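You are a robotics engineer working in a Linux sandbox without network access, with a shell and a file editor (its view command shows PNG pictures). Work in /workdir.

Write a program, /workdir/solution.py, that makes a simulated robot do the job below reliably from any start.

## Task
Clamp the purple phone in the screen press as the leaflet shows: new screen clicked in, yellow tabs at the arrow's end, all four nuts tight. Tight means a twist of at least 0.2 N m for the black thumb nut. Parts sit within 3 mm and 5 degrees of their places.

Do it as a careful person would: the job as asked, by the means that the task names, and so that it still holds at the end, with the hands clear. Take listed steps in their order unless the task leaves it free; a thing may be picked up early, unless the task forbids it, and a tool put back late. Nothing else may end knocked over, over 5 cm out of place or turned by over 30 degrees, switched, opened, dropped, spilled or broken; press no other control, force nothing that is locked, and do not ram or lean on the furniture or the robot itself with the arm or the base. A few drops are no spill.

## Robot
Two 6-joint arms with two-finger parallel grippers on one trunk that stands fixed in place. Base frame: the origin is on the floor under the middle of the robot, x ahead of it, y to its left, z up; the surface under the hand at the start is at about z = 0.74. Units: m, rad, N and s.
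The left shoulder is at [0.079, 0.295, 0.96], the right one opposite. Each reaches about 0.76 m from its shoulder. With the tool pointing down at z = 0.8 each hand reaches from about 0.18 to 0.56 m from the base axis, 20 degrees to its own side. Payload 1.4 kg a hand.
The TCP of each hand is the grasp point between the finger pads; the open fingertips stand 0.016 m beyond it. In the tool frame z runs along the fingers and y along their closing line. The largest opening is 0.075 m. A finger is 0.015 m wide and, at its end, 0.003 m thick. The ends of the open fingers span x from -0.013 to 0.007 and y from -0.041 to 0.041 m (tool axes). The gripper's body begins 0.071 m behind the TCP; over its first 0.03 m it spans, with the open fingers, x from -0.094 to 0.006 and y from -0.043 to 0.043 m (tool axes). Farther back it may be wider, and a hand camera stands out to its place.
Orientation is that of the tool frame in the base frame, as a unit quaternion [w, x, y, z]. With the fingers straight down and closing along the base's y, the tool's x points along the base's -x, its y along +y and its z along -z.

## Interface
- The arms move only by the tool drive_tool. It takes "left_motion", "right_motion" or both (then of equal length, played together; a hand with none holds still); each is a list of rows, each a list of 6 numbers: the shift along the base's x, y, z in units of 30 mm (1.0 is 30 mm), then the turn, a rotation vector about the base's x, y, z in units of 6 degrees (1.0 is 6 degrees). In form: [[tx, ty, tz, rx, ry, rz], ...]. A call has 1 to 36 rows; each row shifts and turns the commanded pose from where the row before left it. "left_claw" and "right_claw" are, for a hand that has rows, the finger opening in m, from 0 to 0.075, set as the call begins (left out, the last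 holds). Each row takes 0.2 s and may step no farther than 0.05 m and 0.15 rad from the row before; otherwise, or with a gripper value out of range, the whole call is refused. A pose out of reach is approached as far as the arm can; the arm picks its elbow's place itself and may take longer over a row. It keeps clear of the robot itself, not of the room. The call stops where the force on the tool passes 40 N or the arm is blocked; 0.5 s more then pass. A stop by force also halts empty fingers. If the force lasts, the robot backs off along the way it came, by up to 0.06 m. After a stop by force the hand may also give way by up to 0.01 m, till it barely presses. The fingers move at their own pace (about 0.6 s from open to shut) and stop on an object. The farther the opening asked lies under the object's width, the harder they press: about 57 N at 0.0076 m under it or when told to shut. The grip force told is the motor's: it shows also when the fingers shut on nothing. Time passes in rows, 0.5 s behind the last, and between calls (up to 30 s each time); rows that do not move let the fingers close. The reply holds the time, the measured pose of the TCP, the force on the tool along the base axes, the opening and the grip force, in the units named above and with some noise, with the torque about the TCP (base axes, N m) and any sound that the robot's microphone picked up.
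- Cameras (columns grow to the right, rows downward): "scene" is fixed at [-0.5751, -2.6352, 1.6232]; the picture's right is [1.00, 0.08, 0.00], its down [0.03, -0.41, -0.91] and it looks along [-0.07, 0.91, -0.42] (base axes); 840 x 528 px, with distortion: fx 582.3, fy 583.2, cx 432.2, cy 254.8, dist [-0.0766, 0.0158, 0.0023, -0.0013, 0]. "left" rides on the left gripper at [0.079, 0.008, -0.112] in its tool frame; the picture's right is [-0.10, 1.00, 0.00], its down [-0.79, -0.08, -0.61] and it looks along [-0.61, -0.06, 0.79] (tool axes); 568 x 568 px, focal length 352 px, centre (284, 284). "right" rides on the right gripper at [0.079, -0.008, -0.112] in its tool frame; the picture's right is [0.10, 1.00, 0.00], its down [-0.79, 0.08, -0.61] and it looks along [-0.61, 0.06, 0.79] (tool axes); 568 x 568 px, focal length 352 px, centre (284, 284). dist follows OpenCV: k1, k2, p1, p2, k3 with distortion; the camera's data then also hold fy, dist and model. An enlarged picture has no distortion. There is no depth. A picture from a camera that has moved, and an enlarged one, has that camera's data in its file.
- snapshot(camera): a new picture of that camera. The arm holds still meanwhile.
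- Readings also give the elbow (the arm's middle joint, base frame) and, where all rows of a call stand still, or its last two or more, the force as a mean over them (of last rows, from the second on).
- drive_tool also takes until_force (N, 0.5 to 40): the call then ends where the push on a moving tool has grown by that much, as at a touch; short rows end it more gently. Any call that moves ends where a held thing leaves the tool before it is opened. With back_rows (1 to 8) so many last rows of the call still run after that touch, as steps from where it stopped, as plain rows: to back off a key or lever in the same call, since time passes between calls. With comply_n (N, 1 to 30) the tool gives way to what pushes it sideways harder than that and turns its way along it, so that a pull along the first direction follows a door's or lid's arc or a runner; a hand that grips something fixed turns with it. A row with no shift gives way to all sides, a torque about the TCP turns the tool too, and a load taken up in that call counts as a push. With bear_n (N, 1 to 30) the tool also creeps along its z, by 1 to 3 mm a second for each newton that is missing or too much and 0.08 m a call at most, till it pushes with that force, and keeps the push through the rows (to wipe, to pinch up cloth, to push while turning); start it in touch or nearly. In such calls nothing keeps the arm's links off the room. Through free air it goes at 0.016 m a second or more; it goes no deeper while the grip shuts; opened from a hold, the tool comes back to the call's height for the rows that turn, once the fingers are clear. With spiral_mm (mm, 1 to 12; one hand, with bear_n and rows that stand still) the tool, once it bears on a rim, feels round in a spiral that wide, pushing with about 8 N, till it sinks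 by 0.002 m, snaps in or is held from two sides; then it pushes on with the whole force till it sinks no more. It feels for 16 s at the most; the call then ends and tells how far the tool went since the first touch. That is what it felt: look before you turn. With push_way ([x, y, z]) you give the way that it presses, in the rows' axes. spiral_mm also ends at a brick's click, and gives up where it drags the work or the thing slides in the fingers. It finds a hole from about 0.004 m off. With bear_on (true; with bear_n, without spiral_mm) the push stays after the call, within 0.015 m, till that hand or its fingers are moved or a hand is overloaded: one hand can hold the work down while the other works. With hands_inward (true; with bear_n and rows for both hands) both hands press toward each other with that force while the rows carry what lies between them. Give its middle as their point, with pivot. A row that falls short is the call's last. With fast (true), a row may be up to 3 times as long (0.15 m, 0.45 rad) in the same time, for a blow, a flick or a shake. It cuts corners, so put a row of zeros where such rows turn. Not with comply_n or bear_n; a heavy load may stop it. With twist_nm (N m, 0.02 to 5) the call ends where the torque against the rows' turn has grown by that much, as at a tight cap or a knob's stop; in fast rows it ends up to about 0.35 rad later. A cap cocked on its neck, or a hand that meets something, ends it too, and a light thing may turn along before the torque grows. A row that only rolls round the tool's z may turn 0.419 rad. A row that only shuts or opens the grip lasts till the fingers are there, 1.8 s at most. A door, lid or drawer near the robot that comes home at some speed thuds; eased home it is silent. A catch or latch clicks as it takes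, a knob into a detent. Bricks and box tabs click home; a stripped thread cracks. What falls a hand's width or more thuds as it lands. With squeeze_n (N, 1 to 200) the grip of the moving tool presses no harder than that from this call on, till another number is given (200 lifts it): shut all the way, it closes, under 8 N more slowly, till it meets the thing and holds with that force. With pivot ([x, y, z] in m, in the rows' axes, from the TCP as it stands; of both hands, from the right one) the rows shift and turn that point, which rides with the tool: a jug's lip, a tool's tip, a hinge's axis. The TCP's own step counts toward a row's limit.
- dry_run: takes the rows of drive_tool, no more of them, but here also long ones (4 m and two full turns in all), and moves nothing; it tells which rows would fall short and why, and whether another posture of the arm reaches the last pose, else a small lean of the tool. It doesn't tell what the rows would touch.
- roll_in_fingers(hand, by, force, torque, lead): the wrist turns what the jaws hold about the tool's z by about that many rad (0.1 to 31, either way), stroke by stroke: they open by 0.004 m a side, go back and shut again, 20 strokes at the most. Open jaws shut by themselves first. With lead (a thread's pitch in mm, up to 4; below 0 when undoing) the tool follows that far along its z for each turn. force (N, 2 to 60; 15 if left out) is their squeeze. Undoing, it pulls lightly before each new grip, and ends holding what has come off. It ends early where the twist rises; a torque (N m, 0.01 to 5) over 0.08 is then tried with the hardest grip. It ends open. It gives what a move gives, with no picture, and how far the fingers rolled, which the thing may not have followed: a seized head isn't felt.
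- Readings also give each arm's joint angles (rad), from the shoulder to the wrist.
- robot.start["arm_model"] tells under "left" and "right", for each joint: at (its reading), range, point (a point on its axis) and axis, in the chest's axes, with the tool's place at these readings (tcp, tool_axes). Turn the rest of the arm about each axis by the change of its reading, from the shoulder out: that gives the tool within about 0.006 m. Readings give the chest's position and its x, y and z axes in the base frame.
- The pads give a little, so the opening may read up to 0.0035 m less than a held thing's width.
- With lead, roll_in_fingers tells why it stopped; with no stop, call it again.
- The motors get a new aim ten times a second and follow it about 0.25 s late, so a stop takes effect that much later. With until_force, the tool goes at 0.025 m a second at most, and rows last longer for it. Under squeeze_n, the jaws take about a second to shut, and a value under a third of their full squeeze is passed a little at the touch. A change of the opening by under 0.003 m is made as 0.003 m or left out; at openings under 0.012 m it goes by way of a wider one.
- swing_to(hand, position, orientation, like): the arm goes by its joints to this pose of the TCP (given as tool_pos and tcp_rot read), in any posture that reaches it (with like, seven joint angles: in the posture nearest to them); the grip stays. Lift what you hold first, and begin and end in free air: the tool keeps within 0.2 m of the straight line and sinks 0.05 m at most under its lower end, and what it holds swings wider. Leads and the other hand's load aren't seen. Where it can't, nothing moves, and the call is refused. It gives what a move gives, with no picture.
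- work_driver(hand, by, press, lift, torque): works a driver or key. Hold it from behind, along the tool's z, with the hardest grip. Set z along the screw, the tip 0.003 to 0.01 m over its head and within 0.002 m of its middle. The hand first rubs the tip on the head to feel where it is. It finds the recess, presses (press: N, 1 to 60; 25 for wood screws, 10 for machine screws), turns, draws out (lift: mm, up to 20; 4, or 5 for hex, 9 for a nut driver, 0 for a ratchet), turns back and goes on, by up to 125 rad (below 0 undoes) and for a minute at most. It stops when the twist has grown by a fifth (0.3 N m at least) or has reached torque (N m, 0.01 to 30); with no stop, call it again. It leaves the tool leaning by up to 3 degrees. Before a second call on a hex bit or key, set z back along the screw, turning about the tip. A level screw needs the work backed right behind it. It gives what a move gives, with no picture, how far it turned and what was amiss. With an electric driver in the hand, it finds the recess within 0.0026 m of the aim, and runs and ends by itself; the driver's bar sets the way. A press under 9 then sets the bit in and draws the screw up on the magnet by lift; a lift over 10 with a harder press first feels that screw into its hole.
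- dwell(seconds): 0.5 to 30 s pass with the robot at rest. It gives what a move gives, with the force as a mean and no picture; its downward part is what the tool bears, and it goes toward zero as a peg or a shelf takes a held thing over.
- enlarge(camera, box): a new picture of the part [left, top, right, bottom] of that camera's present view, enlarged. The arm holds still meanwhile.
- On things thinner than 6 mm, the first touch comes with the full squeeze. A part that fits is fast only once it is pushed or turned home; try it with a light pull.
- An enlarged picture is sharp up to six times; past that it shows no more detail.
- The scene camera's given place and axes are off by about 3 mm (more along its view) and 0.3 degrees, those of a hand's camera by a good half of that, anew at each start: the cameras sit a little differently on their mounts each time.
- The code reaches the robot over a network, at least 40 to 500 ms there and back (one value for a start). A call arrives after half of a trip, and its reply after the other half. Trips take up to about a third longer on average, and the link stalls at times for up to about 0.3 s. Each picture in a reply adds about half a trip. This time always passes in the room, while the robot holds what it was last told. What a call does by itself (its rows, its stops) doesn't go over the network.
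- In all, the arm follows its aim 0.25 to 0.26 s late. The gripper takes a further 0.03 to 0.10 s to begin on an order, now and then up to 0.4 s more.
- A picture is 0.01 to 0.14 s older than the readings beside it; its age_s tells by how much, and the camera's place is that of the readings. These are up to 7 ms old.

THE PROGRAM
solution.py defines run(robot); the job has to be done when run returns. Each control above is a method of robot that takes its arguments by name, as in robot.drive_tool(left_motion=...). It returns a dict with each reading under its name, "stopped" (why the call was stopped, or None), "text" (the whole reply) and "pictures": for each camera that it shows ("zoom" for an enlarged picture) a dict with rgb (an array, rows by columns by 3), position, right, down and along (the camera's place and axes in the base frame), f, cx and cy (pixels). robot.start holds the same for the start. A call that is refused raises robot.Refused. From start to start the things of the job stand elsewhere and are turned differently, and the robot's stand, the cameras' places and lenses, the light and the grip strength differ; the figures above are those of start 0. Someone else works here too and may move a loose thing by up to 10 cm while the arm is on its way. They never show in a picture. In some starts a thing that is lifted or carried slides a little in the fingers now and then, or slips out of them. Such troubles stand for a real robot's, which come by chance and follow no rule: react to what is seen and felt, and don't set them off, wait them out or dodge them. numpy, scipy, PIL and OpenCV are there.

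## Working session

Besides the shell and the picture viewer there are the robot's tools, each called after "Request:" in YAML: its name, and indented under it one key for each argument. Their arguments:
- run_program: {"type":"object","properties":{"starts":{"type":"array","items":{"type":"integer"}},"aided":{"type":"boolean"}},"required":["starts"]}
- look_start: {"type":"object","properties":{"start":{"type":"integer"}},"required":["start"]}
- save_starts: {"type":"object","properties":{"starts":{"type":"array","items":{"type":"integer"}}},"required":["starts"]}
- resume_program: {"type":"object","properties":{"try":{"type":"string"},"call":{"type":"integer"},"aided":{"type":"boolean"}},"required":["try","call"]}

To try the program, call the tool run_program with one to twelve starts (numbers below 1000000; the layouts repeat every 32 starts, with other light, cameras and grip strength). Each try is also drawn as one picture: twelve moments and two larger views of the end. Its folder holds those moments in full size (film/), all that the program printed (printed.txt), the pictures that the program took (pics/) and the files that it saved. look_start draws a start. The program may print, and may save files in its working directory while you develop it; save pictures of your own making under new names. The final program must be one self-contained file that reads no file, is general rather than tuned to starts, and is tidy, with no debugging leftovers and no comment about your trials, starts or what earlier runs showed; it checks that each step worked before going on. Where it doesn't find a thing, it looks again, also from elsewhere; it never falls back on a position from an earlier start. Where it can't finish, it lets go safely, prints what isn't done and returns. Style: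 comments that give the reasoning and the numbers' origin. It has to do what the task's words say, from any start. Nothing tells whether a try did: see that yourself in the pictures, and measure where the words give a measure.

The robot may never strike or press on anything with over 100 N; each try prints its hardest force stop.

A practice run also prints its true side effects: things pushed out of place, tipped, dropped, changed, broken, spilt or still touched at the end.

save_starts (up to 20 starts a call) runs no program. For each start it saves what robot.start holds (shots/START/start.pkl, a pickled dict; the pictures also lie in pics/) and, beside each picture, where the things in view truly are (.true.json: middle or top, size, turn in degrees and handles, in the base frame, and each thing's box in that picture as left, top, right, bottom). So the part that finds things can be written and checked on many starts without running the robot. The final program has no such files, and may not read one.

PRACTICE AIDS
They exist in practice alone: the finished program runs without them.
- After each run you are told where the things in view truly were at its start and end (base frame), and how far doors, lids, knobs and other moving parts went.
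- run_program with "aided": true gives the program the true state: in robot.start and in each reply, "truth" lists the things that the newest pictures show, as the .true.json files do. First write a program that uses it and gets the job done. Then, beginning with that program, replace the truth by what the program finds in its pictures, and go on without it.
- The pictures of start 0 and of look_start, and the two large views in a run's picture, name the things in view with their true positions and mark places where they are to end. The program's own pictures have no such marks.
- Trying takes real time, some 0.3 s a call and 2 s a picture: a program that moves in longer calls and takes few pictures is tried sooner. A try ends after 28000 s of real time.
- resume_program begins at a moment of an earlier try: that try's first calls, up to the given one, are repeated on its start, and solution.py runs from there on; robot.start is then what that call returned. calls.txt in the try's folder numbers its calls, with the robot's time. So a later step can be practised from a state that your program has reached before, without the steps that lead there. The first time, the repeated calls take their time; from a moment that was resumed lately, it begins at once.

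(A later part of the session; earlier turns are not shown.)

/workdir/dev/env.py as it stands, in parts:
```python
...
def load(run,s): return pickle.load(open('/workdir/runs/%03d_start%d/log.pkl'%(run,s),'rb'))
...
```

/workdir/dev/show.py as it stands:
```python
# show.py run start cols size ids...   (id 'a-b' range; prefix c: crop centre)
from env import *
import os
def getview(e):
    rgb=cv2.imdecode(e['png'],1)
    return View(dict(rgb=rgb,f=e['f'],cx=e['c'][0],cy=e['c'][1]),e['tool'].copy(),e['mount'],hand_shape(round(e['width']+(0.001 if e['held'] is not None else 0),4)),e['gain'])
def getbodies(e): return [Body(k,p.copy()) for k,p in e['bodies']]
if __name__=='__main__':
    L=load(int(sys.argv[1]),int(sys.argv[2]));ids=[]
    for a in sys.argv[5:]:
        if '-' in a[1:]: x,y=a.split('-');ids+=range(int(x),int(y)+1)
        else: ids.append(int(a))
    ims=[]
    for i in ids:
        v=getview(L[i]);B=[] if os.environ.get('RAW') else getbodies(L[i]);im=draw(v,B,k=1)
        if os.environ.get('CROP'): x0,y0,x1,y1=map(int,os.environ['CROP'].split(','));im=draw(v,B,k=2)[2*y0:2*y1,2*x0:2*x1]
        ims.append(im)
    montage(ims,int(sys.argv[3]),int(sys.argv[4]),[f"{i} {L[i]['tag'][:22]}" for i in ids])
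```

```bash
cd /workdir/dev; cat src/70_hands.py
```

```text
# ---------------------------------------------------------------- looking, taking and putting down

PARKED = {hand: shift(0.27, 0.43 * side, 0.98) @ pointing(0.4 * side, 0.1) for hand, side in SIDE.items()}
# Points that the survey looks at: depth behind the table's near edge, y, and a turn of the hand in degrees.
# The right hand begins where it sees the base, which ties its errors to those of the left one.
SURVEY = {"left": [(0.15, 0.47, -10), (0.27, 0.44, 0), (0.24, 0.26, 0), (0.22, 0.10, 15), (0.11, 0.15, 0), (0.13, 0.32, 30)],
          "right": [(0.22, 0.10, -10), (0.28, -0.05, -15), (0.26, -0.21, 0), (0.22, -0.33, 10), (0.12, -0.24, 0),
                    (0.11, -0.02, -20), (0.19, -0.10, 25)]}
COUNTS = {"base": 1, "stop": 2, "phone": 1, "screen": 1, "pad": 1, "plate": 1, "bar": 2, "nut": 4}
# How far a thing may lie from where it was gripped (tool axes), and from where it was let go.
HOLD_SIGMA = np.r_[np.array([2.5, 0.7, 1.5]) * MM, np.array([0.7, 3, 0.7]) * DEG]
SLIP_SIGMA = np.r_[np.array([8, 0.5, 6]) * MM, np.array([0.5, 12, 0.5]) * DEG]
LET_GO = np.r_[np.array([2.5, 2.5, 2.0]) * MM, np.array([2, 2, 3]) * DEG]
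CREEP = np.r_[np.array([0.3, 0.3, 0.02]) * MM, np.array([0.01, 0.01, 0.15]) * DEG]
# How a thing is brought to a place: the heights over it at which it is lined up (just above pins, stops or
# studs), how closely if it can be and at worst, the height under which it is home, the height under which it
# is at least guided, and the pushes that are tried: a force (N), and the radius of circles made meanwhile.
Entry = namedtuple("Entry", "heights within worst home guided pushes")
WIGGLES = [(3, 0), (4, 0)]
OVER_PINS = [(3, 0), (3, 0), (4, 4 * MM), (4, 0), (5, 6 * MM), (6, 0)]
ONTO_MAT = Entry([0.012], 3 * MM, 0.02, 0.006, 0.009, WIGGLES)


def misfit(body, pose):
    """How far the body's corners are, at most, beside and above their places at this pose."""
    if body.kind == "nut":
        points = np.array([[0, 0, 0], [0, 0, 0.006]])
    else:
        points = np.vstack([piece.points for piece in body.pieces])
    error = apply(body.pose, points) - apply(pose, points)
    return np.hypot(error[:, 0], error[:, 1]).max(), error[:, 2].max()


def other_starts(body):
    """The lower edge of the plate's end face can pass for the upper one, so its fit is also begun farther along."""
    return [body.pose @ shift(along * MM) for along in (4, -4, 8, -8, 12, -12)] if body.kind == "plate" else []


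class Workshop:
    """Both arms and the map: finds things, and carries them from one pose to another."""

    def __init__(self, robot):
        self.robot, self.world, self.free = robot, World(), FreeSpace()
        self.arms = {hand: Arm(robot, hand, self.world) for hand in SIDE}
        self.parked = set()
        self.taken_at = None   # where the thing now carried lay before
        self.failed = []       # tool poses at which a carry went wrong
        self.edge = np.mean([near_edge(arm.view_of(robot.start["pictures"][hand])) for hand, arm in self.arms.items()])

    # -- moving about

    def obstacles(self, without=None):
        """All solids on the map. The leaflet leans back from at least 25 mm behind the farthest thing before it."""
        bodies = [body for body in self.world.bodies if body is not without]
        out = [solid for body in bodies for solid in solids(body.pieces, body.pose)]
        for base in self.world.of_kind("base"):
            before = [solid[3][0] for body in self.world.bodies for solid in solids(body.pieces, body.pose)
                      if abs(body.pose[1, 3] - base.pose[1, 3]) < 0.3]
            out += solids(SHAPES["leaflet"], shift(max(before) + 0.025, base.pose[1, 3], TABLE))
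        return out

    def use(self, hand):
        """Hand the table to one arm; the other waits aside."""
        for other, arm in self.arms.items():
            if other != hand and other not in self.parked:
                self.travel(arm, PARKED[other])
                self.parked.add(other)
        self.parked.discard(hand)
        return self.arms.get(hand)

    def lifted_clear(self, arm, pose, obstacles, opening):
        """How far a pose has to be raised for the hand and its load to pass 18 mm clear of everything."""
        for height in np.arange(0, 0.2, 0.008):
            moving = solids(hand_shape(opening), raised(pose, height))
            if arm.held:
                moving += solids(arm.held.pieces, raised(pose, height) @ arm.in_hand)
            if (min(solid[2][2] for solid in moving) > TABLE + 0.035 and gap(moving, obstacles, 0.018) >= 0.018
                    and stand_gap(raised(pose, height)) > -0.004):
                break
        return height

    def travel(self, arm, pose, opening=None):
        """Up, across by the joints (which keeps them in range) and down. A load is carried low, so that
        it comes to no harm if it slips."""
        obstacles, start = self.obstacles(arm.held), arm.truly(arm.aim)
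        width = round(max(arm.width, opening or 0), 3)
        first, last = arm.joints_for(start), arm.joints_for(pose)
        count = int(max(np.max(np.abs(last - first) / [0.06, 0.06, 0.08, 0.11, 0.11, 0.11]), 2)) + 1
        path = [arm.truly(forward(arm.hand, first + (last - first) * k / count)) for k in range(count + 1)]
        floor = np.array([step[2, 3] + self.lifted_clear(arm, step, obstacles, width) for step in path])
        # The arm lags and cuts corners, so each height also holds for the steps beside it.
        floor = np.max([floor, np.r_[floor[1:], floor[-1]], np.r_[floor[0], floor[:-1]]], axis=0)
        path = [arm.within_reach(raised(step, z - step[2, 3])) for step, z in zip(path, floor)]
        if path[0][2, 3] > start[2, 3] + 0.012:
            arm.require(arm.glide(path[0], 0.015))
        aims = [arm.aim_for(step) for step in path[1:]]
        arm.require(arm.drive(aims, opening))
        if norm(between(path[-1], pose)) > 0.002:
            arm.require(arm.glide(pose, 0.012))

    def viewpoint(self, arm, point, distance=0.24, turn=0.0):
        """A pose from which the point shows in the clear part of the picture, above the fingers."""
        heading = np.arctan2(*(point - swivel_axis(arm.hand))[1::-1]) + turn
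        eye = arm.mount @ shift(0, -0.3 * distance, 0.95 * distance)
        tried = [shift(*point) @ pointing(heading, pitch * DEG) @ shift(*-eye[:3, 3])
                 for pitch in (0, 5, -5, 10, -10, 15, 20, 25, 30)]
        return next((pose for pose in tried if arm.room_at(pose) > 0.06), max(tried, key=arm.room_at))

    def nearer(self, point):
        return self.use(min(SIDE, key=lambda hand: norm(point - swivel_axis(hand))))

    # -- the survey

    def calibrate_mount(self, arm):
        """The fingertips are where the tool frame says, so their picture tells where the camera sits."""
        steps = []
        for opening, radius in ((0.03, 0.035), (OPEN, 0.055)):
            arm.grip(opening, rows=4)
            view = arm.look(apply(arm.tool, [0, 0, 0.005]), radius)
            fingers = Body("fingers", view.tool, view.fingers)
            fit(view, [fingers], spread(np.full(3, 2 * MM), np.full(3, 0.1 * DEG), FIXED), reaches=(16, 10, 5, 3))
            if fingers.merit > 0:
                steps.append(between(np.eye(4), inv(fingers.pose) @ view.tool))
        if steps:
            arm.mount = moved(np.eye(4), np.mean(steps, axis=0)) @ arm.mount
        return len(steps) == 2

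    def survey_pictures(self, jitter=0.0):
        """Pictures of the whole table, each with the arm's reply at the time."""
        shots = []
        for hand, postures in SURVEY.items():
            arm = self.use(hand)
            for depth, y, turn in postures:
                point = np.array([self.edge + depth + jitter / 20, y, TABLE])
                self.travel(arm, self.viewpoint(arm, point, 0.35, turn * DEG + jitter), OPEN)
                view = arm.look()
                shots.append((arm, arm.reply, view))
                if not arm.calibrated and light_behind_fingers(view):
                    arm.calibrated = self.calibrate_mount(arm)
            if not arm.calibrated:
                arm.calibrated = self.calibrate_mount(arm)
        return shots

    def replay(self, shots):
        """Go through stored pictures as if the arms stood there again."""
        for arm, reply, view in shots:
            present, arm.reply = arm.reply, reply
            self.world.forget(arm, 0.0)
            view.tool, view.mount = arm.tool, arm.mount
            yield arm, view
            arm.reply = present
            self.world.forget(arm, 0.0)

    def map_things(self, shots):
        """Enter all things. Where there are too many of a kind, those seen most often are kept."""
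        sightings = {}
        for groups in ((SINGLE, ("bar", "stop")), (("plate",), ("nut",))):
            for arm, view in self.replay(shots):
                self.free.add(view)
                for kinds in groups:
                    for body in register_nuts(self.world, view) if "nut" in kinds else register(self.world, arm, view, kinds):
                        sightings[body] = sightings.get(body, 0) + body.support
        for kind, count in COUNTS.items():
            for rank, body in enumerate(sorted(self.world.of_kind(kind), key=lambda body: -sightings.get(body, 0))):
                if rank >= count or body not in sightings:
                    self.world.bodies.remove(body)

    def missing(self):
        return [kind for kind, count in COUNTS.items() if len(self.world.of_kind(kind)) < count]

    def survey(self):
        shots = self.survey_pictures()
        # A first pass takes out the degrees by which the arms are off; the map is made in a second.
        for arm, view in self.replay(shots):
            register(self.world, arm, view, SINGLE)
        self.world.bodies.clear()
        for arm in self.arms.values():
            self.world.enter(arm, ERROR_SIGMA)
        self.map_things(shots)
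        self.search(shots)

    def search(self, shots):
        """Look for missing things in these pictures, and then all over the table, each time from other places."""
        for jitter in (None, 0.35, -0.35, 0.7):
            if jitter and self.missing():
                shots = self.survey_pictures(jitter)
            views = [(view, self.world.tool_covariance(arm)) for arm, view in self.replay(shots)]
            for kind in self.missing():
                while kind in self.missing() and relocate(self.world, views, kind):
                    pass
        if self.missing():
            raise Trouble("cannot find: " + ", ".join(self.missing()))

    def pictures_round(self, point):
        arm, shots = self.nearer(point), []
        for turn, aside in ((0.5, (0.04, 0.03, 0)), (0, (0, 0, 0)), (-0.5, (-0.02, -0.03, 0))):
            self.travel(arm, self.viewpoint(arm, np.r_[point[:2], TABLE] + aside, 0.32, turn), OPEN)
            view = arm.look()
            shots.append((arm, arm.reply, view))
        return shots

    def find_again(self, body):
        """A thing was moved or has slipped out: look round its last place, and then all over the table."""
        shots = self.pictures_round(body.pose[:3, 3])
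        if self.world.riders(body):
            return self.follow_base(body, shots)
        self.world.bodies.remove(body)
        self.search(shots)

    def follow_base(self, base, shots):
        """The base is found again, with all that is on it, by its stops: its red bed may be covered."""
        group = [base] + self.world.riders(base)
        poses = [body.pose for body in group]
        stops = [body for body in group if body.kind == "stop"]
        for arm, view in self.replay(shots):
            tried = detect(view, "stop", self.world.tool_covariance(arm), work_area(view), astray=True)
            for seen, stop in product(tried, stops):
                old = poses[group.index(stop)]
                move = levelled(seen.pose, PLATE_TOP) @ inv(levelled(old, PLATE_TOP))
                if abs(yaw_of(move)) < 60 * DEG:
                    for body, pose in zip(group, poses):
                        body.pose = move @ pose
                    self.world.blur(base, LYING / 5)
                    if base in self.world.observe(arm, view, [base] + stops, (16, 10, 5, 2.5)):
                        return
        raise Trouble("cannot find the press")

    # -- single pictures

    def check_hold(self, arm, view):
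        """Measure how the held thing lies in the fingers. Edges of things close by mislead the fit, so once
        there is a measure, it stands until another fits clearly better and is centred between the pads."""
        body, axes = arm.held, np.kron(np.eye(2), view.tool[:3, :3])
        start = body.pose = view.tool @ arm.in_hand
        tried, pads = [], solids(hand_shape(round(arm.width / 2, 3))[:1], view.tool)
        searches = [(start, FIXED, (2.5,), 0.1 if arm.hold_seen else -0.05), (start, HOLD_SIGMA, (8, 4, 2.5), 0),
                    (start, SLIP_SIGMA, (30, 16, 8, 4, 2.5), -0.05)]
        for guess, sigma, reaches, bonus in searches + [(pose, SLIP_SIGMA, (8, 4, 2.5), -0.05) for pose in other_starts(body)]:
            covariance, body.pose = spread(sigma, FIXED), start
            covariance[:6, :6] = axes @ covariance[:6, :6] @ axes.T
            fit(view, [body], covariance, self.world.bodies, np.array(reaches) * max(1, view.f / 600), {body: guess})
            off_centre = abs((body.pose - start)[:3, 3] @ view.tool[:3, 1]) / MM
            between_pads = gap(pads, solids(body.pieces, body.pose), 0.002) < 0.001
            tried.append((body.merit + bonus - 0.15 * max(0.0, off_centre - 1) - (not between_pads), body.support, body.pose))
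            if tried[-1][0] > 0.42:
                break
        _, body.support, body.pose = max(tried, key=lambda item: item[0])
        if body.support > 0.55:
            arm.in_hand, arm.hold_seen = inv(view.tool) @ body.pose, True
        body.pose = view.tool @ arm.in_hand

    def catch_up(self, arm, view, body):
        """Edges close by would hold a fit that is some millimetres off, so wider searches are tried against it."""
        start, tool, tried = body.pose, view.tool, []
        searches = [(start, 2 * MM, (6, 2.5)), (start, 10 * MM, (28, 14, 7, 2.5))]
        for guess, doubt, reaches in searches + [(pose, 10 * MM, (8, 4, 2.5)) for pose in other_starts(body)]:
            covariance = spread([doubt, doubt, 0.1 * MM, 1e-3, 1e-3, 10 * doubt], FIXED)
            covariance[6:, 6:] += self.world.tool_covariance(arm)
            fit(view, [body], covariance, self.world.bodies, reaches, {body: guess})
            tried.append((body.merit, tool @ inv(view.tool) @ body.pose))
            body.pose, view.tool = start, tool
            if tried[0][0] > 0.35:
                return
        merit, seen = max(tried, key=lambda item: item[0])
        if merit > max(tried[0][0] + 0.08, 0.1):
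            self.world.move(body, flat(*seen[:2, 3], 0, between(start, seen)[5]) @ shift(*-start[:2, 3]))
            self.world.blur(body, CREEP * 10)

    def glance(self, arm, *sought):
        """Take a picture and fit what lies round the hand; gives the bodies that were found."""
        view = arm.look()
        if arm.held:
            self.check_hold(arm, view)
        for body in sought:
            if body and body.kind != "nut":
                self.catch_up(arm, view, body)
        bodies = [body for body in self.world.bodies if body is not arm.held and (body.on or body.kind != "nut")
                  and norm((body.pose - view.tool)[:2, 3]) < (0.03 if body.kind == "nut" else 0.25)]
        for body in bodies:
            if body.kind != "nut":
                self.world.blur(body, CREEP / 2 if body.on else CREEP)
        return self.world.observe(arm, view, bodies)

    def sight_nut(self, arm, nut):
        """See in an enlarged picture how a nut lies."""
        centre = apply(nut.pose, [0, 0, 0.01])
        ground = max(TABLE + REST_TOP / 2 * MM, (nut.pose - grounded("nut", nut.pose))[2, 3])
        view = arm.look(centre, 0.04)
        scene = [body for body in self.world.bodies if body is not nut]
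        best = adjust_nut(view, nut.pose, scene, 4 if tipped("nut", nut.pose) else 1)
        # Seen along its axis a nut's lean hardly shows, so one that was well measured counts extra.
        least = best.merit + max(0.0, nut.support - 0.8) * tipped("nut", nut.pose)
        for place, patch in dark_spots(view, ground):
            if least < 0.42 and norm((place - centre)[:2]) < 0.025:
                other = fit_nut(view, patch, scene, ground)
                if other.merit > least:
                    best, least = other, other.merit
        nut.samples = best.samples
        if best.merit < 0:
            return False
        # The nut is round, so its frame is kept turned as it was.
        change = between(best.pose, nut.pose)[3:] @ best.pose[:3, 2]
        nut.pose, nut.support = best.pose @ rot_z(change), best.support
        return True

    def sight(self, arm, body, doubt):
        """Find a body where the map has it, give or take doubt (m)."""
        self.world.blur(body, np.r_[doubt, doubt, 0, 0, 0, doubt * 15])
        found = self.glance(arm, body)
        return self.sight_nut(arm, body) if body.kind == "nut" else body in found

    # -- taking and putting down

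    def take(self, arm, body, grasp):
        """Pick a body up. False, with it left there, if it doesn't lie as planned or can't be gripped well."""
        planned, opening = body.pose, grasp.before
        top = max(solid[3][2] for solid in solids(body.pieces, body.pose))
        above = top + 0.006 - apply(planned @ grasp.approach, [0, 0, FINGERTIP * MM])[2]
        self.travel(arm, arm.within_reach(raised(planned @ grasp.approach, above + 0.035)), opening)
        for doubt, height, within in ((0.004, above, 1.5 * MM), (0.001, 0.0, 0.9 * MM)):
            # From just above it, a strongly pitched hand sees a flat top too slantwise to measure it.
            if not self.sight(arm, body, doubt) and (height or body.samples >= 12):
                raise Lost(body)
            change = between(planned, body.pose)
            if norm(change[:3]) > 0.012 or norm(change[3:]) > 12 * DEG:
                return False
            goal = raised(body.pose @ grasp.approach, height)
            arm.settle(goal, within)
            if norm(between(goal, arm.tool)[:3]) > 0.007:
                self.failed.append(goal)
                arm.lift_off()
                return False
        arm.grip(0.0, GRIPS[body.kind][0], rows=1)
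        if abs(arm.width - grasp.width + 0.001) > 0.004:
            self.let_go(arm, opening)
            raise Lost(body)
        # The jaws have centred the thing and turned it square to themselves.
        lying = inv(arm.tool) @ body.pose
        arm.held, arm.hold_seen, arm.hold_width = body, False, arm.width
        arm.in_hand = shift(*(lying - inv(grasp.approach))[:3, 3] * [1, 0, 1]) @ inv(grasp.pose)
        self.taken_at = arm.tool @ arm.in_hand
        arm.glide(raised(arm.truly(arm.aim), 0.02), 0.005)
        self.glance(arm)
        if body.kind in ("phone", "screen") and (arm.in_hand - inv(grasp.pose))[2, 3] > 0.006:
            # It has slid to the very tips and would fall on the way.
            arm.bear_down([arm.aim] * 8, 3)
            self.let_go(arm, opening)
        return arm.held is body

    def let_go(self, arm, opening, lift=0.03):
        body, arm.held = arm.held, None
        arm.grip(opening, rows=3)
        arm.lift_off(lift)
        if body:
            self.world.enter(body, LET_GO)

    def align(self, arm, goal, entry, anchor):
        """Bring the held thing to goal(), going by pictures of it and of what lies under it.
        At the end of the arm's reach, 2 degrees of lean gain 8 mm, and the parts' play allows that."""
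        def wanted():
            return arm.within_reach(goal(), 2 * DEG, arm.in_hand)

        for _ in range(6):
            if arm.room_at(wanted() @ inv(arm.in_hand)) < -0.02 or not arm.settle(wanted() @ inv(arm.in_hand)):
                return False
            self.glance(arm, anchor)
            off = misfit(arm.held, wanted())[0]
            if off < entry.within:
                break
        return off < entry.worst

    def hover(self, arm, pose, anchor):
        """Bring the held thing over a pose, and make sure that the body it is to go on is still there."""
        for height in (0.015, 0.035, 0.06):
            self.travel(arm, arm.within_reach(raised(pose @ inv(arm.in_hand), height)))
            if anchor in self.glance(arm, anchor) or anchor is None:
                return
        raise Lost(anchor)

    def line_up(self, arm, target, entry, anchor):
        """Go down through the heights over target(). A thing that is let fall into its place stays higher by
        as much as the fingertips reach under it."""
        def goal():
            under = -apply(inv(arm.in_hand), hand_shape(OPEN)[0].points)[:, 2].min()
            return raised(target(), height + (0.0 if entry.pushes else max(0.0, under)))

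        body = arm.held
        body.pieces = SHAPES[body.kind]
        self.hover(arm, raised(target(), entry.heights[0]), anchor)
        for height in entry.heights:
            if not self.align(arm, goal, entry, anchor):
                return False
            if body.kind == "screen":
                body.pieces = INLAID_SCREEN
        return True

    def push_home(self, arm, target, entry, anchor, doubt):
        """Lower the held thing by feel till it shows at its place, or is at least guided there. Joint friction
        can set it down 3 mm aside; it is then shaken across, aiming twice as far, since the soft arm trails."""
        body, aside = arm.held, np.zeros(3)
        for force, radius in entry.pushes:
            path = [aside * min(1, a) + radius * np.sin(a / 4) * np.array([np.cos(a), np.sin(a), 0])
                    for a in np.linspace(0, 4 * np.pi, 20 if radius else 9)]
            arm.bear_down(arm.shaken([shift(*step) @ arm.aim for step in path]), force)
            self.glance(arm, anchor)
            beside, above = misfit(body, target())
            if beside < entry.worst + 0.003 and above < entry.home + doubt:
                return True
            aside = np.clip(2 * (target() - body.pose)[:3, 3], -0.006, 0.006) * [1, 1, 0]
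        if beside < entry.worst + 0.003 and above < entry.guided + doubt:
            return True
        arm.lift_off()
        return False

    def put(self, arm, target, entry, anchor=None):
        """Bring the held thing to target(). Its height in the fingers is known to 2 mm or so only,
        which later tries allow for."""
        return any(self.line_up(arm, target, entry, anchor)
                   and (not entry.pushes or self.push_home(arm, target, entry, anchor, doubt))
                   for doubt in (0.0, 1 * MM, 2 * MM))
```

```bash
cd /workdir/dev; python3 - <<'E'
from show import *
L=load(65,50)
print([ (i,'LR'[int(e['mount'][1,3]<0)],round(float(np.mean(e['gain'])),2),int(cv2.imdecode(e['png'],1).mean())) for i,e in enumerate(L[:30])])
L=load(65,59)
print([ (i,'LR'[int(e['mount'][1,3]<0)],round(float(np.mean(e['gain'])),2),int(cv2.imdecode(e['png'],1).mean())) for i,e in enumerate(L[:90:2])])
import glob
ims=[cv2.resize(cv2.imread(f'../runs/065_start50/pics/{s}.png'),(568,568),interpolation=cv2.INTER_AREA) for s in ('032_right','035_zoom','037_zoom')]
cv2.imwrite('v.png',np.hstack(ims))
im=cv2.imread('../runs/065_start50/pics/032_right.png')
print(im[195:285:3,305,::-1].tolist()); print(im[245,215:390:5,1].tolist())
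E
cat src/50_world.py; grep -n "plate" src/20_shapes.py
```

```text
[(0, 'L', 1.05, 124), (1, 'L', 1.12, 123), (2, 'L', 1.04, 114), (3, 'L', 1.18, 107), (4, 'L', 0.9, 125), (5, 'L', 0.94, 125), (6, 'L', 0.94, 126), (7, 'L', 0.94, 118), (8, 'R', 0.89, 139), (9, 'R', 0.83, 151), (10, 'R', 0.73, 164), (11, 'R', 0.73, 179), (12, 'R', 0.73, 170), (13, 'R', 0.71, 170), (14, 'R', 0.74, 151), (15, 'R', 0.77, 152), (16, 'R', 0.86, 145), (17, 'L', 1.11, 123), (18, 'L', 1.04, 136), (19, 'L', 1.01, 121), (20, 'L', 1.18, 108), (21, 'L', 0.92, 126), (22, 'L', 0.95, 126), (23, 'R', 0.79, 147), (24, 'R', 0.78, 158), (25, 'R', 0.75, 165), (26, 'R', 0.75, 162), (27, 'R', 0.75, 154), (28, 'R', 0.85, 146), (29, 'R', 0.89, 143)]
[(0, 'L', 1.18, 109), (1, 'L', 0.95, 121), (2, 'L', 0.97, 117), (3, 'L', 1.01, 112), (4, 'R', 0.9, 133), (5, 'R', 0.85, 139), (6, 'R', 0.72, 127), (7, 'R', 0.83, 132), (8, 'R', 0.83, 135), (9, 'L', 0.97, 105), (10, 'L', 0.92, 108), (11, 'L', 1.02, 97), (12, 'L', 0.94, 104), (13, 'L', 0.91, 109), (14, 'L', 1.06, 114), (15, 'L', 1.03, 121), (16, 'L', 1.14, 117), (17, 'L', 0.98, 112), (18, 'L', 1.02, 106), (19, 'L', 1.02, 108), (20, 'L', 1.35, 116), (21, 'L', 1.07, 100), (22, 'L', 1.08, 96), (23, 'L', 0.99, 120), (24, 'L', 0.99, 138), (25, 'L', 0.98, 122), (26, 'L', 0.98, 118), (27, 'L', 1.05, 114), (28, 'L', 1.11, 124), (29, 'R', 0.86, 137), (30, 'R', 0.92, 129), (31, 'R', 1.07, 115), (32, 'L', 0.87, 129), (33, 'L', 1.02, 110), (34, 'L', 0.86, 119), (35, 'L', 0.92, 114), (36, 'L', 0.95, 119), (37, 'L', 0.92, 125), (38, 'L', 0.92, 113), (39, 'L', 0.85, 131), (40, 'L', 0.9, 132), (41, 'L', 1.29, 102), (42, 'L', 1.23, 101), (43, 'L', 1.21, 108), (44, 'L', 1.05, 79)]
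[[216, 215, 213], [226, 224, 220], [222, 223, 219], [215, 215, 213], [215, 214, 214], [212, 211, 211], [188, 190, 189], [155, 153, 152], [154, 154, 155], [198, 197, 198], [255, 255, 255], [255, 254, 255], [255, 253, 254], [255, 255, 255], [255, 255, 255], [255, 255, 254], [249, 251, 251], [254, 255, 255], [254, 255, 255], [255, 255, 255], [255, 251, 254], [251, 253, 254], [255, 254, 255], [255, 255, 255], [254, 255, 254], [255, 255, 255], [251, 255, 252], [235, 239, 237], [128, 174, 159], [133, 185, 166]]
[252, 255, 254, 255, 255, 228, 255, 254, 255, 255, 252, 252, 255, 255, 255, 255, 255, 255, 254, 255, 255, 252, 252, 251, 255, 249, 254, 255, 252, 255, 253, 250, 81, 84, 201]


# ---------------------------------------------------------------- the map

FIXED = np.full(6, 1e-6)


def lever(rider, body):
    """The matrix that takes a small step of the body to that of a thing fixed on it."""
    matrix = np.eye(6)
    matrix[:3, 3:] = np.cross(rider.pose[:3, 3] - body.pose[:3, 3], np.eye(3))
    return matrix


class World:
    """The bodies and both arms' errors, estimated together (a Kalman filter): the same level things,
    seen from many postures, tell how far each arm truly is from its readings."""

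    def __init__(self):
        self.bodies = []
        self.slots = {}
        self.covariance = np.zeros((0, 0))

    def enter(self, thing, sigma, on=None):
        """Take a thing in, or forget what was known of it beyond sigma. On another body, it rides with that."""
        if thing not in self.slots:
            self.slots[thing] = np.arange(len(sigma)) + len(self.covariance)
            self.covariance = np.pad(self.covariance, (0, len(sigma)))
        slot = self.slots[thing]
        link = np.zeros((len(slot), len(self.covariance)))
        if on:
            link[:, self.slots[on]] = lever(thing, on)
        self.covariance[slot, :] = link @ self.covariance
        self.covariance[:, slot] = self.covariance @ link.T
        self.covariance[slot, slot] += np.square(sigma)
        if isinstance(thing, Body):
            thing.on = on
            self.bodies += [thing] * (thing not in self.bodies)

    def blur(self, body, sigma):
        """The body, and what rides on it, may have moved by about sigma."""
        link = np.zeros((len(self.covariance), 6))
        for other in [body] + self.riders(body):
            link[self.slots[other]] = lever(other, body) * sigma
        self.covariance += link @ link.T

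    def move(self, body, change):
        for other in [body] + self.riders(body):
            other.pose = change @ other.pose

    def riders(self, body):
        return [other for other in self.bodies if other.on is body]

    def forget(self, arm, kept):
        """A move has shaken the joints' play anew."""
        slot = self.slots[arm][PASSING]
        arm.errors[PASSING] *= kept
        self.covariance[slot, :] *= kept
        self.covariance[:, slot] *= kept
        self.covariance[slot, slot] += (1 - kept ** 2) * ERROR_SIGMA[PASSING] ** 2

    def of_kind(self, kind):
        return [body for body in self.bodies if body.kind == kind]

    def selection(self, arm, bodies):
        """The matrix that takes the filter's state to steps of the bodies and of the tool."""
        matrix = np.zeros((6 * len(bodies) + 6, len(self.covariance)))
        for k, body in enumerate(bodies):
            matrix[6 * k + np.arange(6), self.slots[body]] = 1
        matrix[-6:, self.slots[arm]] = arm.sensitivity()
        return matrix

    def tool_covariance(self, arm):
        matrix = self.selection(arm, [])
        return matrix @ self.covariance @ matrix.T

    def observe(self, arm, view, bodies, reaches=(10, 5, 2.5), guesses=None):
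        """Fit the bodies to a picture just taken and learn from those that are really there."""
        while bodies:
            view.tool = arm.tool
            before = [body.pose for body in bodies] + [view.tool]
            matrix = self.selection(arm, bodies)
            prior = matrix @ self.covariance @ matrix.T + 1e-11 * np.eye(len(matrix))
            posterior = fit(view, bodies, prior, self.bodies, reaches, guesses)
            step = np.concatenate([between(a, b) for a, b in zip(before, [body.pose for body in bodies] + [view.tool])])
            for body, pose in zip(bodies, before):
                body.pose = pose
            worst = min(bodies, key=lambda body: body.merit)
            if worst.merit < 0:
                bodies = [body for body in bodies if body is not worst]
                continue
            gain = np.linalg.solve(prior, matrix @ self.covariance).T
            self.covariance = self.covariance - gain @ (prior - posterior) @ gain.T
            self.covariance = (self.covariance + self.covariance.T) / 2
            change = gain @ step
            for thing, slot in self.slots.items():
                if isinstance(thing, Arm):
                    thing.errors += change[slot]
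                else:
                    thing.pose = moved(thing.pose, change[slot])
            break
        view.tool = arm.tool
        if arm.held:
            arm.held.pose = view.tool @ arm.in_hand
        return bodies
79:    "plate": [Piece(bevelled(123, 57, 6, 10, 0.5)), Piece(rounded(122.4, 56.4, 6, 10), "silver", mark=1)],
88:TWO_WAY = ("bar", "pad", "plate")   # these look and work the same when turned round
```

View /workdir/dev/v.png

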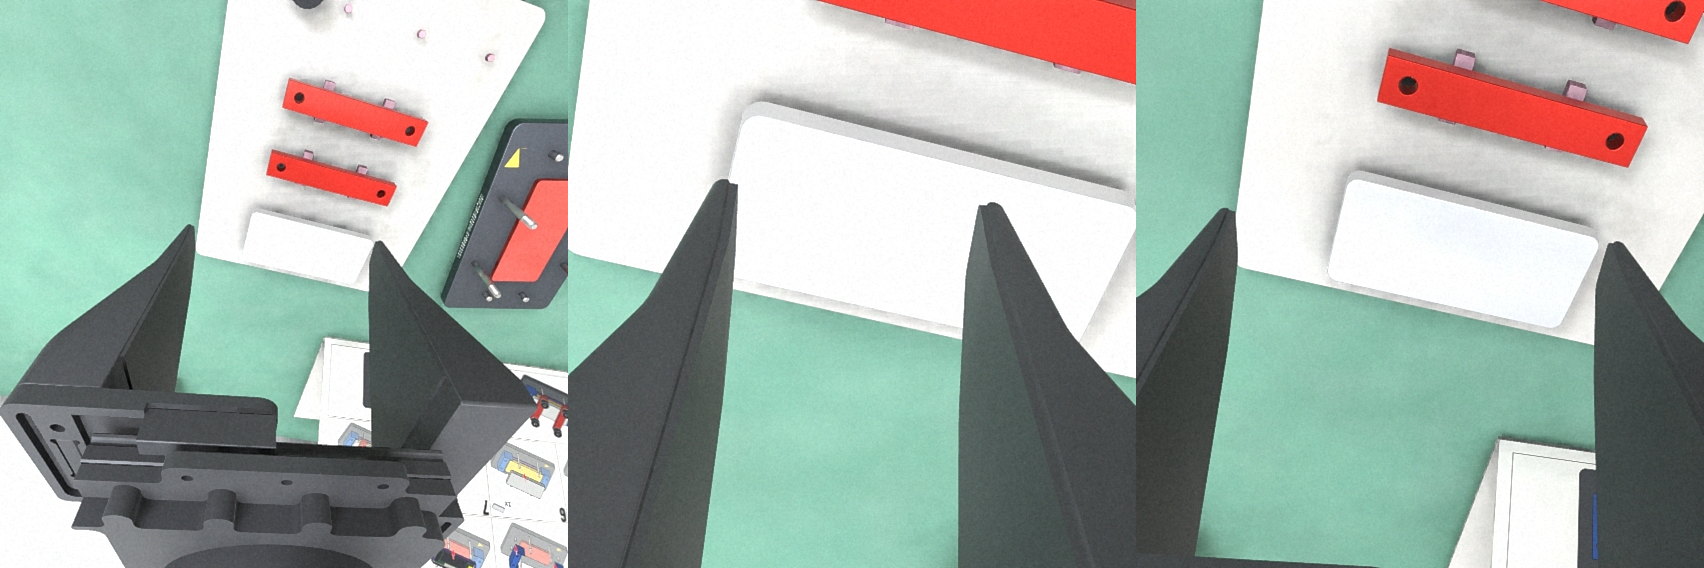

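```bash
cd /workdir/dev; cat t10.py; cat t48.py; cat src/40_arm.py
```

```text
from t7 import *
from show import getview,getbodies
def offline(run,s):
    L=load(run,s);w=Workshop(Fake(s));shots=[]
    for e in L:
        if e['tag'].startswith('survey_pictures<survey'): shots.append((w.arms[e['hand']],e['reply'],getview(e)))
        if e['tag'].startswith('survey_pictures<survey') or e['tag'].startswith('calib'): w.arms[e['hand']].mount=e['mount']
    w.survey_pictures=lambda:shots
    return w,shots
if __name__=='__main__':
  _obs=World.observe
  def obs(self,arm,view,bodies,*a,**k):
    t=arm.tool;r=_obs(self,arm,view,bodies,*a,**k)
    if bodies: print(arm.hand,(between(t,arm.tool)*[1e3,1e3,1e3,57,57,57]).round(1),' '.join(f'{b.kind}:{b.support:.2f}'+('' if b in r else '!') for b in bodies))
    return r
  World.observe=obs
  for s in map(int,sys.argv[2:]):
    w,shots=offline(int(sys.argv[1]),s);w.survey();an,E,off=align(w.world,truth(s))
    print(s,f'{an/DEG:.1f}',off.round(),' '.join(f'{b.kind}:{norm(e):.1f}' for b,e in zip(w.world.bodies,E)),w.missing())
    for a in w.arms.values(): print(a.errors[:9]/DEG,between(nominal_mount(a.hand),a.mount)[:3]/MM)
# nut candidates in saved surveys, against the truth
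from show import *
from st import saved
from t6 import truth
import multiprocessing as mp
def one(name):
    run,s=int(name[:3]),int(name[9:])
    try: w=saved(run,s,'survey'); L=load(run,s)
    except Exception as e: return name,str(e)
    T=np.array([c for k,c,y,t in truth(s) if k=='nut'])
    for b in w.world.of_kind('nut'): w.world.bodies.remove(b)
    out=[]
    for i,e in enumerate(L):
        if not e['tag'].startswith('survey_pictures<survey'): 
            if i>16: break
            continue
        a=w.arms[e['hand']]; a.reply=e['reply']; w.world.forget(a,0.0)
        v=getview(e); v.tool,v.mount=a.tool,a.mount
        for place,patch in dark_spots(v):
            nut=Body('nut',flat(*place[:2],TABLE,0))
            others=[so for b in w.world.bodies for so in solids(b.pieces,b.pose)]
            if gap(solids(nut.pieces,raised(nut.pose,.005)),others,.001)<-.006: continue
            n=fit_nut(v,patch,w.world.bodies)
            d=np.linalg.norm(T[:,:2]-place[:2],axis=1) if len(T) else np.array([9])
            ring=cv2.dilate(patch,np.ones((3,3)),iterations=9)>cv2.dilate(patch,np.ones((3,3)),iterations=3)
            px=v.rgb[ring]; 
            out.append((i,int(d.argmin()) if d.min()<.03 else -1,place[:2].round(3).tolist(),round(n.support,2),round(n.merit,2),round(float(membership(px,'green').mean()),2),round(float(np.mean(np.ptp(px,axis=1)>60)),2)))
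    return name,out,T
if __name__=='__main__':
    names=sorted({p.split('/')[-2] for p in glob.glob('/workdir/runs/0[3-9]*/survey.state')})
    names=list({n[4:]:n for n in names}.values())
    R=mp.Pool(2).map(one,names); pickle.dump(R,open('/tmp/t48.pkl','wb'))
    for r in R:
        if len(r)==2: print(r); continue
        name,out,T=r
        print(name,'max x',T[:,0].max(),'seen',[len({o[0] for o in out if o[1]==k}) for k in range(len(T))],'best merit',[max([o[4] for o in out if o[1]==k],default=None) for k in range(len(T))])
        for o in out:
            if o[1]<0: print('    false',o)


# ---------------------------------------------------------------- the arms

class Trouble(Exception):
    """A step did not work."""


class Lost(Trouble):
    """A thing is not, or may not be, where the map has it."""

    def __init__(self, body, how="is not where it was"):
        super().__init__(f"the {body.kind} {how}")
        self.body = body


class Ears:
    """The robot, listened to at every call: the screen snaps as it goes home and pops if it comes out.
    A reply tells one such sound only, and a picture's reply none, so each is followed by a listen for the next."""

    def __init__(self, robot):
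        self.robot, self.start, self.clicked = robot, robot.start, False

    def heard(self, reply):
        sound = re.search("heard:.*(snap|pop)", reply["text"])
        if sound:
            self.clicked = sound[1] == "snap"
        return sound

    def __getattr__(self, control):
        def call(**arguments):
            try:
                reply = last = getattr(self.robot, control)(**arguments)
            except self.robot.Refused as refusal:
                raise Trouble(f"{control} was refused: {refusal}") from refusal
            for _ in range(6):
                if not self.heard(last):
                    break
                last = self.robot.dwell(seconds=0.5)
            return reply
        return call


# What parts the true tool pose from the read one, as one sigma each: joint offsets, bending per N m
# at three joints, the stand's place; then what changes with every move: joint play and a remainder.
ERROR_SIGMA = np.r_[np.array([1, 1.5, 1.5, 3, 3, 3]) * DEG, np.full(3, 0.1 * DEG), np.full(3, 2 * MM),
                    np.full(6, 0.12 * DEG), np.full(3, 0.3 * MM)]
PASSING = slice(12, 21)
OPEN = 0.075
PAD_GIVE = 0.4 * MM   # a held thing is about this much wider than the opening reads
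TOUCH = 8.0           # N; after a shake, friction alone shows as up to 4 N upward
# Joint friction holds the arm up to 0.25 degrees (wrist: 0.4) off its aim; a fading shake frees it.
SHAKE = np.array([0.3, 0.3, -0.3, 0.85, 0.85, 1.0]) * DEG


class Arm:
    """One arm. Poses given to its moves are true ones; the error model turns them into aims."""

    def __init__(self, robot, hand, world):
        self.robot, self.hand, self.world = robot, hand, world
        self.reply = robot.start
        self.aim = self.reading
        self.errors = np.zeros(len(ERROR_SIGMA))
        self.mount = nominal_mount(hand)
        self.calibrated = False
        self.gain = np.ones(3)
        self.held = None      # the body in the fingers
        self.in_hand = None   # its pose in the tool frame
        self.hold_seen = False
        self.hold_width = 0.0
        world.enter(self, ERROR_SIGMA)

    @property
    def reading(self):
        w, x, y, z = self.reply[self.hand + "_tcp_rot"]
        pose = shift(*self.reply[self.hand + "_tool_pos"])
        pose[:3, :3] = Rotation.from_quat([x, y, z, w]).as_matrix()
        return pose

    @property
    def width(self):
        return self.reply[self.hand + "_grip_width"]

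    @property
    def tool(self):
        return self.truly(self.reading)

    def bending(self, q, errors):
        bend = errors[:6] + errors[12:18]
        bend[1:4] += errors[6:9] * gravity_torques(self.hand, q)
        return bend

    def truly(self, reading, errors=None):
        errors = self.errors if errors is None else errors
        q = inverse(self.hand, reading)
        return (shift(*(errors[9:12] + errors[18:])) @ forward(self.hand, q + self.bending(q, errors))
                @ inv(forward(self.hand, q)) @ reading)

    def joints_for(self, pose):
        q = inverse(self.hand, shift(*-(self.errors[9:12] + self.errors[18:])) @ pose)
        return q - self.bending(q, self.errors)

    def aim_for(self, pose):
        """The reading that goes with a true pose; beyond reach, with the nearest pose on the stretched arm."""
        q = self.joints_for(pose)
        return forward(self.hand, q + max(0.0, STRETCHED + 0.1 - q[2]) * np.array([0, -0.49, 1, -0.51, 0, 0]))

    def room_at(self, pose):
        q = self.joints_for(pose)
        return room(q) if pose[0, 3] > 0.42 else min(room(q), 0.025 + 6 * stand_gap(forward(self.hand, q)))

    def sensitivity(self):
        """How the true tool pose changes with each error."""
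        reading = self.reading
        tool = self.truly(reading)
        return np.array([between(tool, self.truly(reading, self.errors + 1e-5 * unit)) / 1e-5
                         for unit in np.eye(len(self.errors))]).T

    def drive(self, aims, opening=None, **options):
        """Send the aim through these read poses; false if the robot stopped or fell short."""
        rows, last = [], self.aim
        for aim in aims:
            step = between(last, aim)
            count = int(max(norm(step[:3]) / 0.045, norm(step[3:]) / 0.14)) + 1
            rows += [np.r_[step[:3] / 0.03, step[3:] / (6 * DEG)] / count] * count
            last = aim
        # Rows count to two decimals, so what is rounded off one is carried over to the next.
        rows = np.diff(np.cumsum(rows, axis=0).round(2), axis=0, prepend=0).round(2).tolist()
        if opening is not None:
            options[self.hand + "_claw"] = float(np.clip(opening, 0, OPEN))
        start, complete = self.aim, True
        for first in range(0, len(rows), 36):
            self.reply = self.robot.drive_tool(**{self.hand + "_motion": rows[first:first + 36]}, **options)
            if self.reply["stopped"] or "short by" in self.reply["text"]:
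                complete = False
                break
        # After a stop the robot has put its aim to where the tool is.
        self.aim = last if complete else self.reading
        self.world.forget(self, 0.0 if max(norm(between(start, aim)) for aim in aims) > 0.05 else 0.7)
        if self.held:
            self.held.pose = self.tool @ self.in_hand
            if self.width < self.hold_width - 0.005 or "left the tool" in (self.reply["stopped"] or ""):
                body, self.held = self.held, None
                raise Lost(body)
        return complete

    def line(self, pose, pace=0.02):
        """Aims along the straight line to a true pose, one for each pace (m) or 0.1 rad."""
        start = self.truly(self.aim)
        step = between(start, pose)
        count = int(max(norm(step[:3]) / pace, norm(step[3:]) / 0.1)) + 1
        return [self.aim_for(moved(start, step * k / count)) for k in range(1, count + 1)]

    def shaken(self, aims, strength=1.5):
        """The aims with a fading shake on them, which ends at the last one."""
        aims = aims + aims[-1:] * max(5, 10 - len(aims))
        fade = np.minimum(1, np.arange(len(aims), 0, -1) / 10) * (-1) ** np.arange(len(aims))
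        return [forward(self.hand, inverse(self.hand, aim) + SHAKE * strength * k)
                for aim, k in zip(aims, fade)] + aims[-1:]

    def glide(self, pose, pace=0.02, opening=None):
        return self.drive(self.line(pose, pace), opening)

    def settle(self, pose, within=0.6 * MM):
        """Bring the tool to a pose in free air, taking out friction and the sag under a load.
        False if something holds it up or it keeps falling short."""
        shortfalls = 0
        for attempt in range(10):
            shortfalls += not self.drive(self.shaken(self.line(pose, 0.01)))
            if self.reply["stopped"] or self.reply[self.hand + "_force"][2] > TOUCH or shortfalls == 3:
                return False
            error = between(self.aim, self.reading)
            off = norm(error[:2]) + 0.25 * abs(error[2]) + 0.03 * norm(error[3:])
            # Each attempt ends up to a millimetre off by chance, so a small error is hardly fed back.
            self.aim = moved(self.aim, (0.25 if off < 2.5 * MM else 0.75) * error)
            if off < within * (1 + attempt / 5):
                break
        return True

    def bear_down(self, aims, force, **options):
        """Go through the aims while the tool sinks, truly plumb, till it bears with this force."""
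        way = between(self.aim_for(self.tool), self.aim_for(raised(self.tool, -0.01)))[:3]
        self.drive(aims, bear_n=force, push_way=[float(v) for v in way / norm(way)], **options)
        self.aim = self.reading

    def lift_off(self, height=0.04):
        """Straight up out of touch. A push leaves the aim deeper than the tool, which may take a second go."""
        self.right_elbow()
        goal = self.within_reach(raised(self.tool, height))
        for _ in range(2):
            self.aim = self.reading
            self.glide(goal, 0.006)
            if norm(between(self.tool, goal) / np.repeat([0.012, 4 * DEG], 3)) < 1:
                break

    def right_elbow(self):
        """A push can force the elbow through its stretch. Swings by the joints, each 55 mm up, bring it back."""
        for _ in range(4):
            if self.reply[self.hand + "_joint angles"][3] > STRETCHED:
                return
            q = inverse(self.hand, self.reading) + [0, -0.15, 0.1, 0.05, 0, 0]
            self.aim = forward(self.hand, q)
            x, y, z, w = Rotation.from_matrix(self.aim[:3, :3]).as_quat().tolist()
            self.reply = self.robot.swing_to(hand=self.hand, position=self.aim[:3, 3].tolist(), orientation=[w, x, y, z],
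                                             like=np.insert(q, 2, 0).tolist())

    def within_reach(self, pose, most=28 * DEG, load=np.eye(4)):
        """The pose (of the tool, or of a load in it), leaned outward as far as it takes to reach it."""
        outward = pose[:3, 3] - swivel_axis(self.hand)
        axis = np.cross(outward, UP) / norm(outward[:2])
        tried = [moved(pose, np.r_[0, 0, 0, axis * angle]) for angle in np.linspace(0, most, 15)]
        return max(tried, key=lambda lean: min(self.room_at(lean @ inv(load)), 0.02))

    def require(self, complete):
        """A move through free air may fall short a little, but nothing should stop it."""
        if not complete and self.reply["stopped"]:
            raise Trouble(f"the {self.hand} arm was stopped: {self.reply['stopped']}")

    def grip(self, opening, force=None, rows=2):
        self.drive([self.aim] * rows, opening, **({} if force is None else {"squeeze_n": force}))

    def view_of(self, picture, wide=True):
        if wide:
            self.gain = white_balance(picture["rgb"], self.gain)
        fingers = hand_shape(round(self.width + (PAD_GIVE if self.held else 0), 4))
        return View(picture, self.tool, self.mount, fingers, self.gain)

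    def look(self, at=None, radius=None):
        """A picture; enlarged to the ball round a point, if one is given."""
        if at is None:
            return self.view_of(self.robot.snapshot(camera=self.hand)["pictures"][self.hand])
        wide = self.robot.start["pictures"][self.hand]
        size = wide["rgb"].shape[0]
        local = apply(inv(self.tool @ self.mount), at)
        half = int(np.clip(wide["f"] * radius / local[2], size / 10, size / 2))
        u, v = np.clip([wide["cx"], wide["cy"]] + wide["f"] * local[:2] / local[2], half, size - half).astype(int)
        box = [int(u - half), int(v - half), int(u + half), int(v + half)]
        return self.view_of(self.robot.enlarge(camera=self.hand, box=box)["pictures"]["zoom"], wide=False)
```

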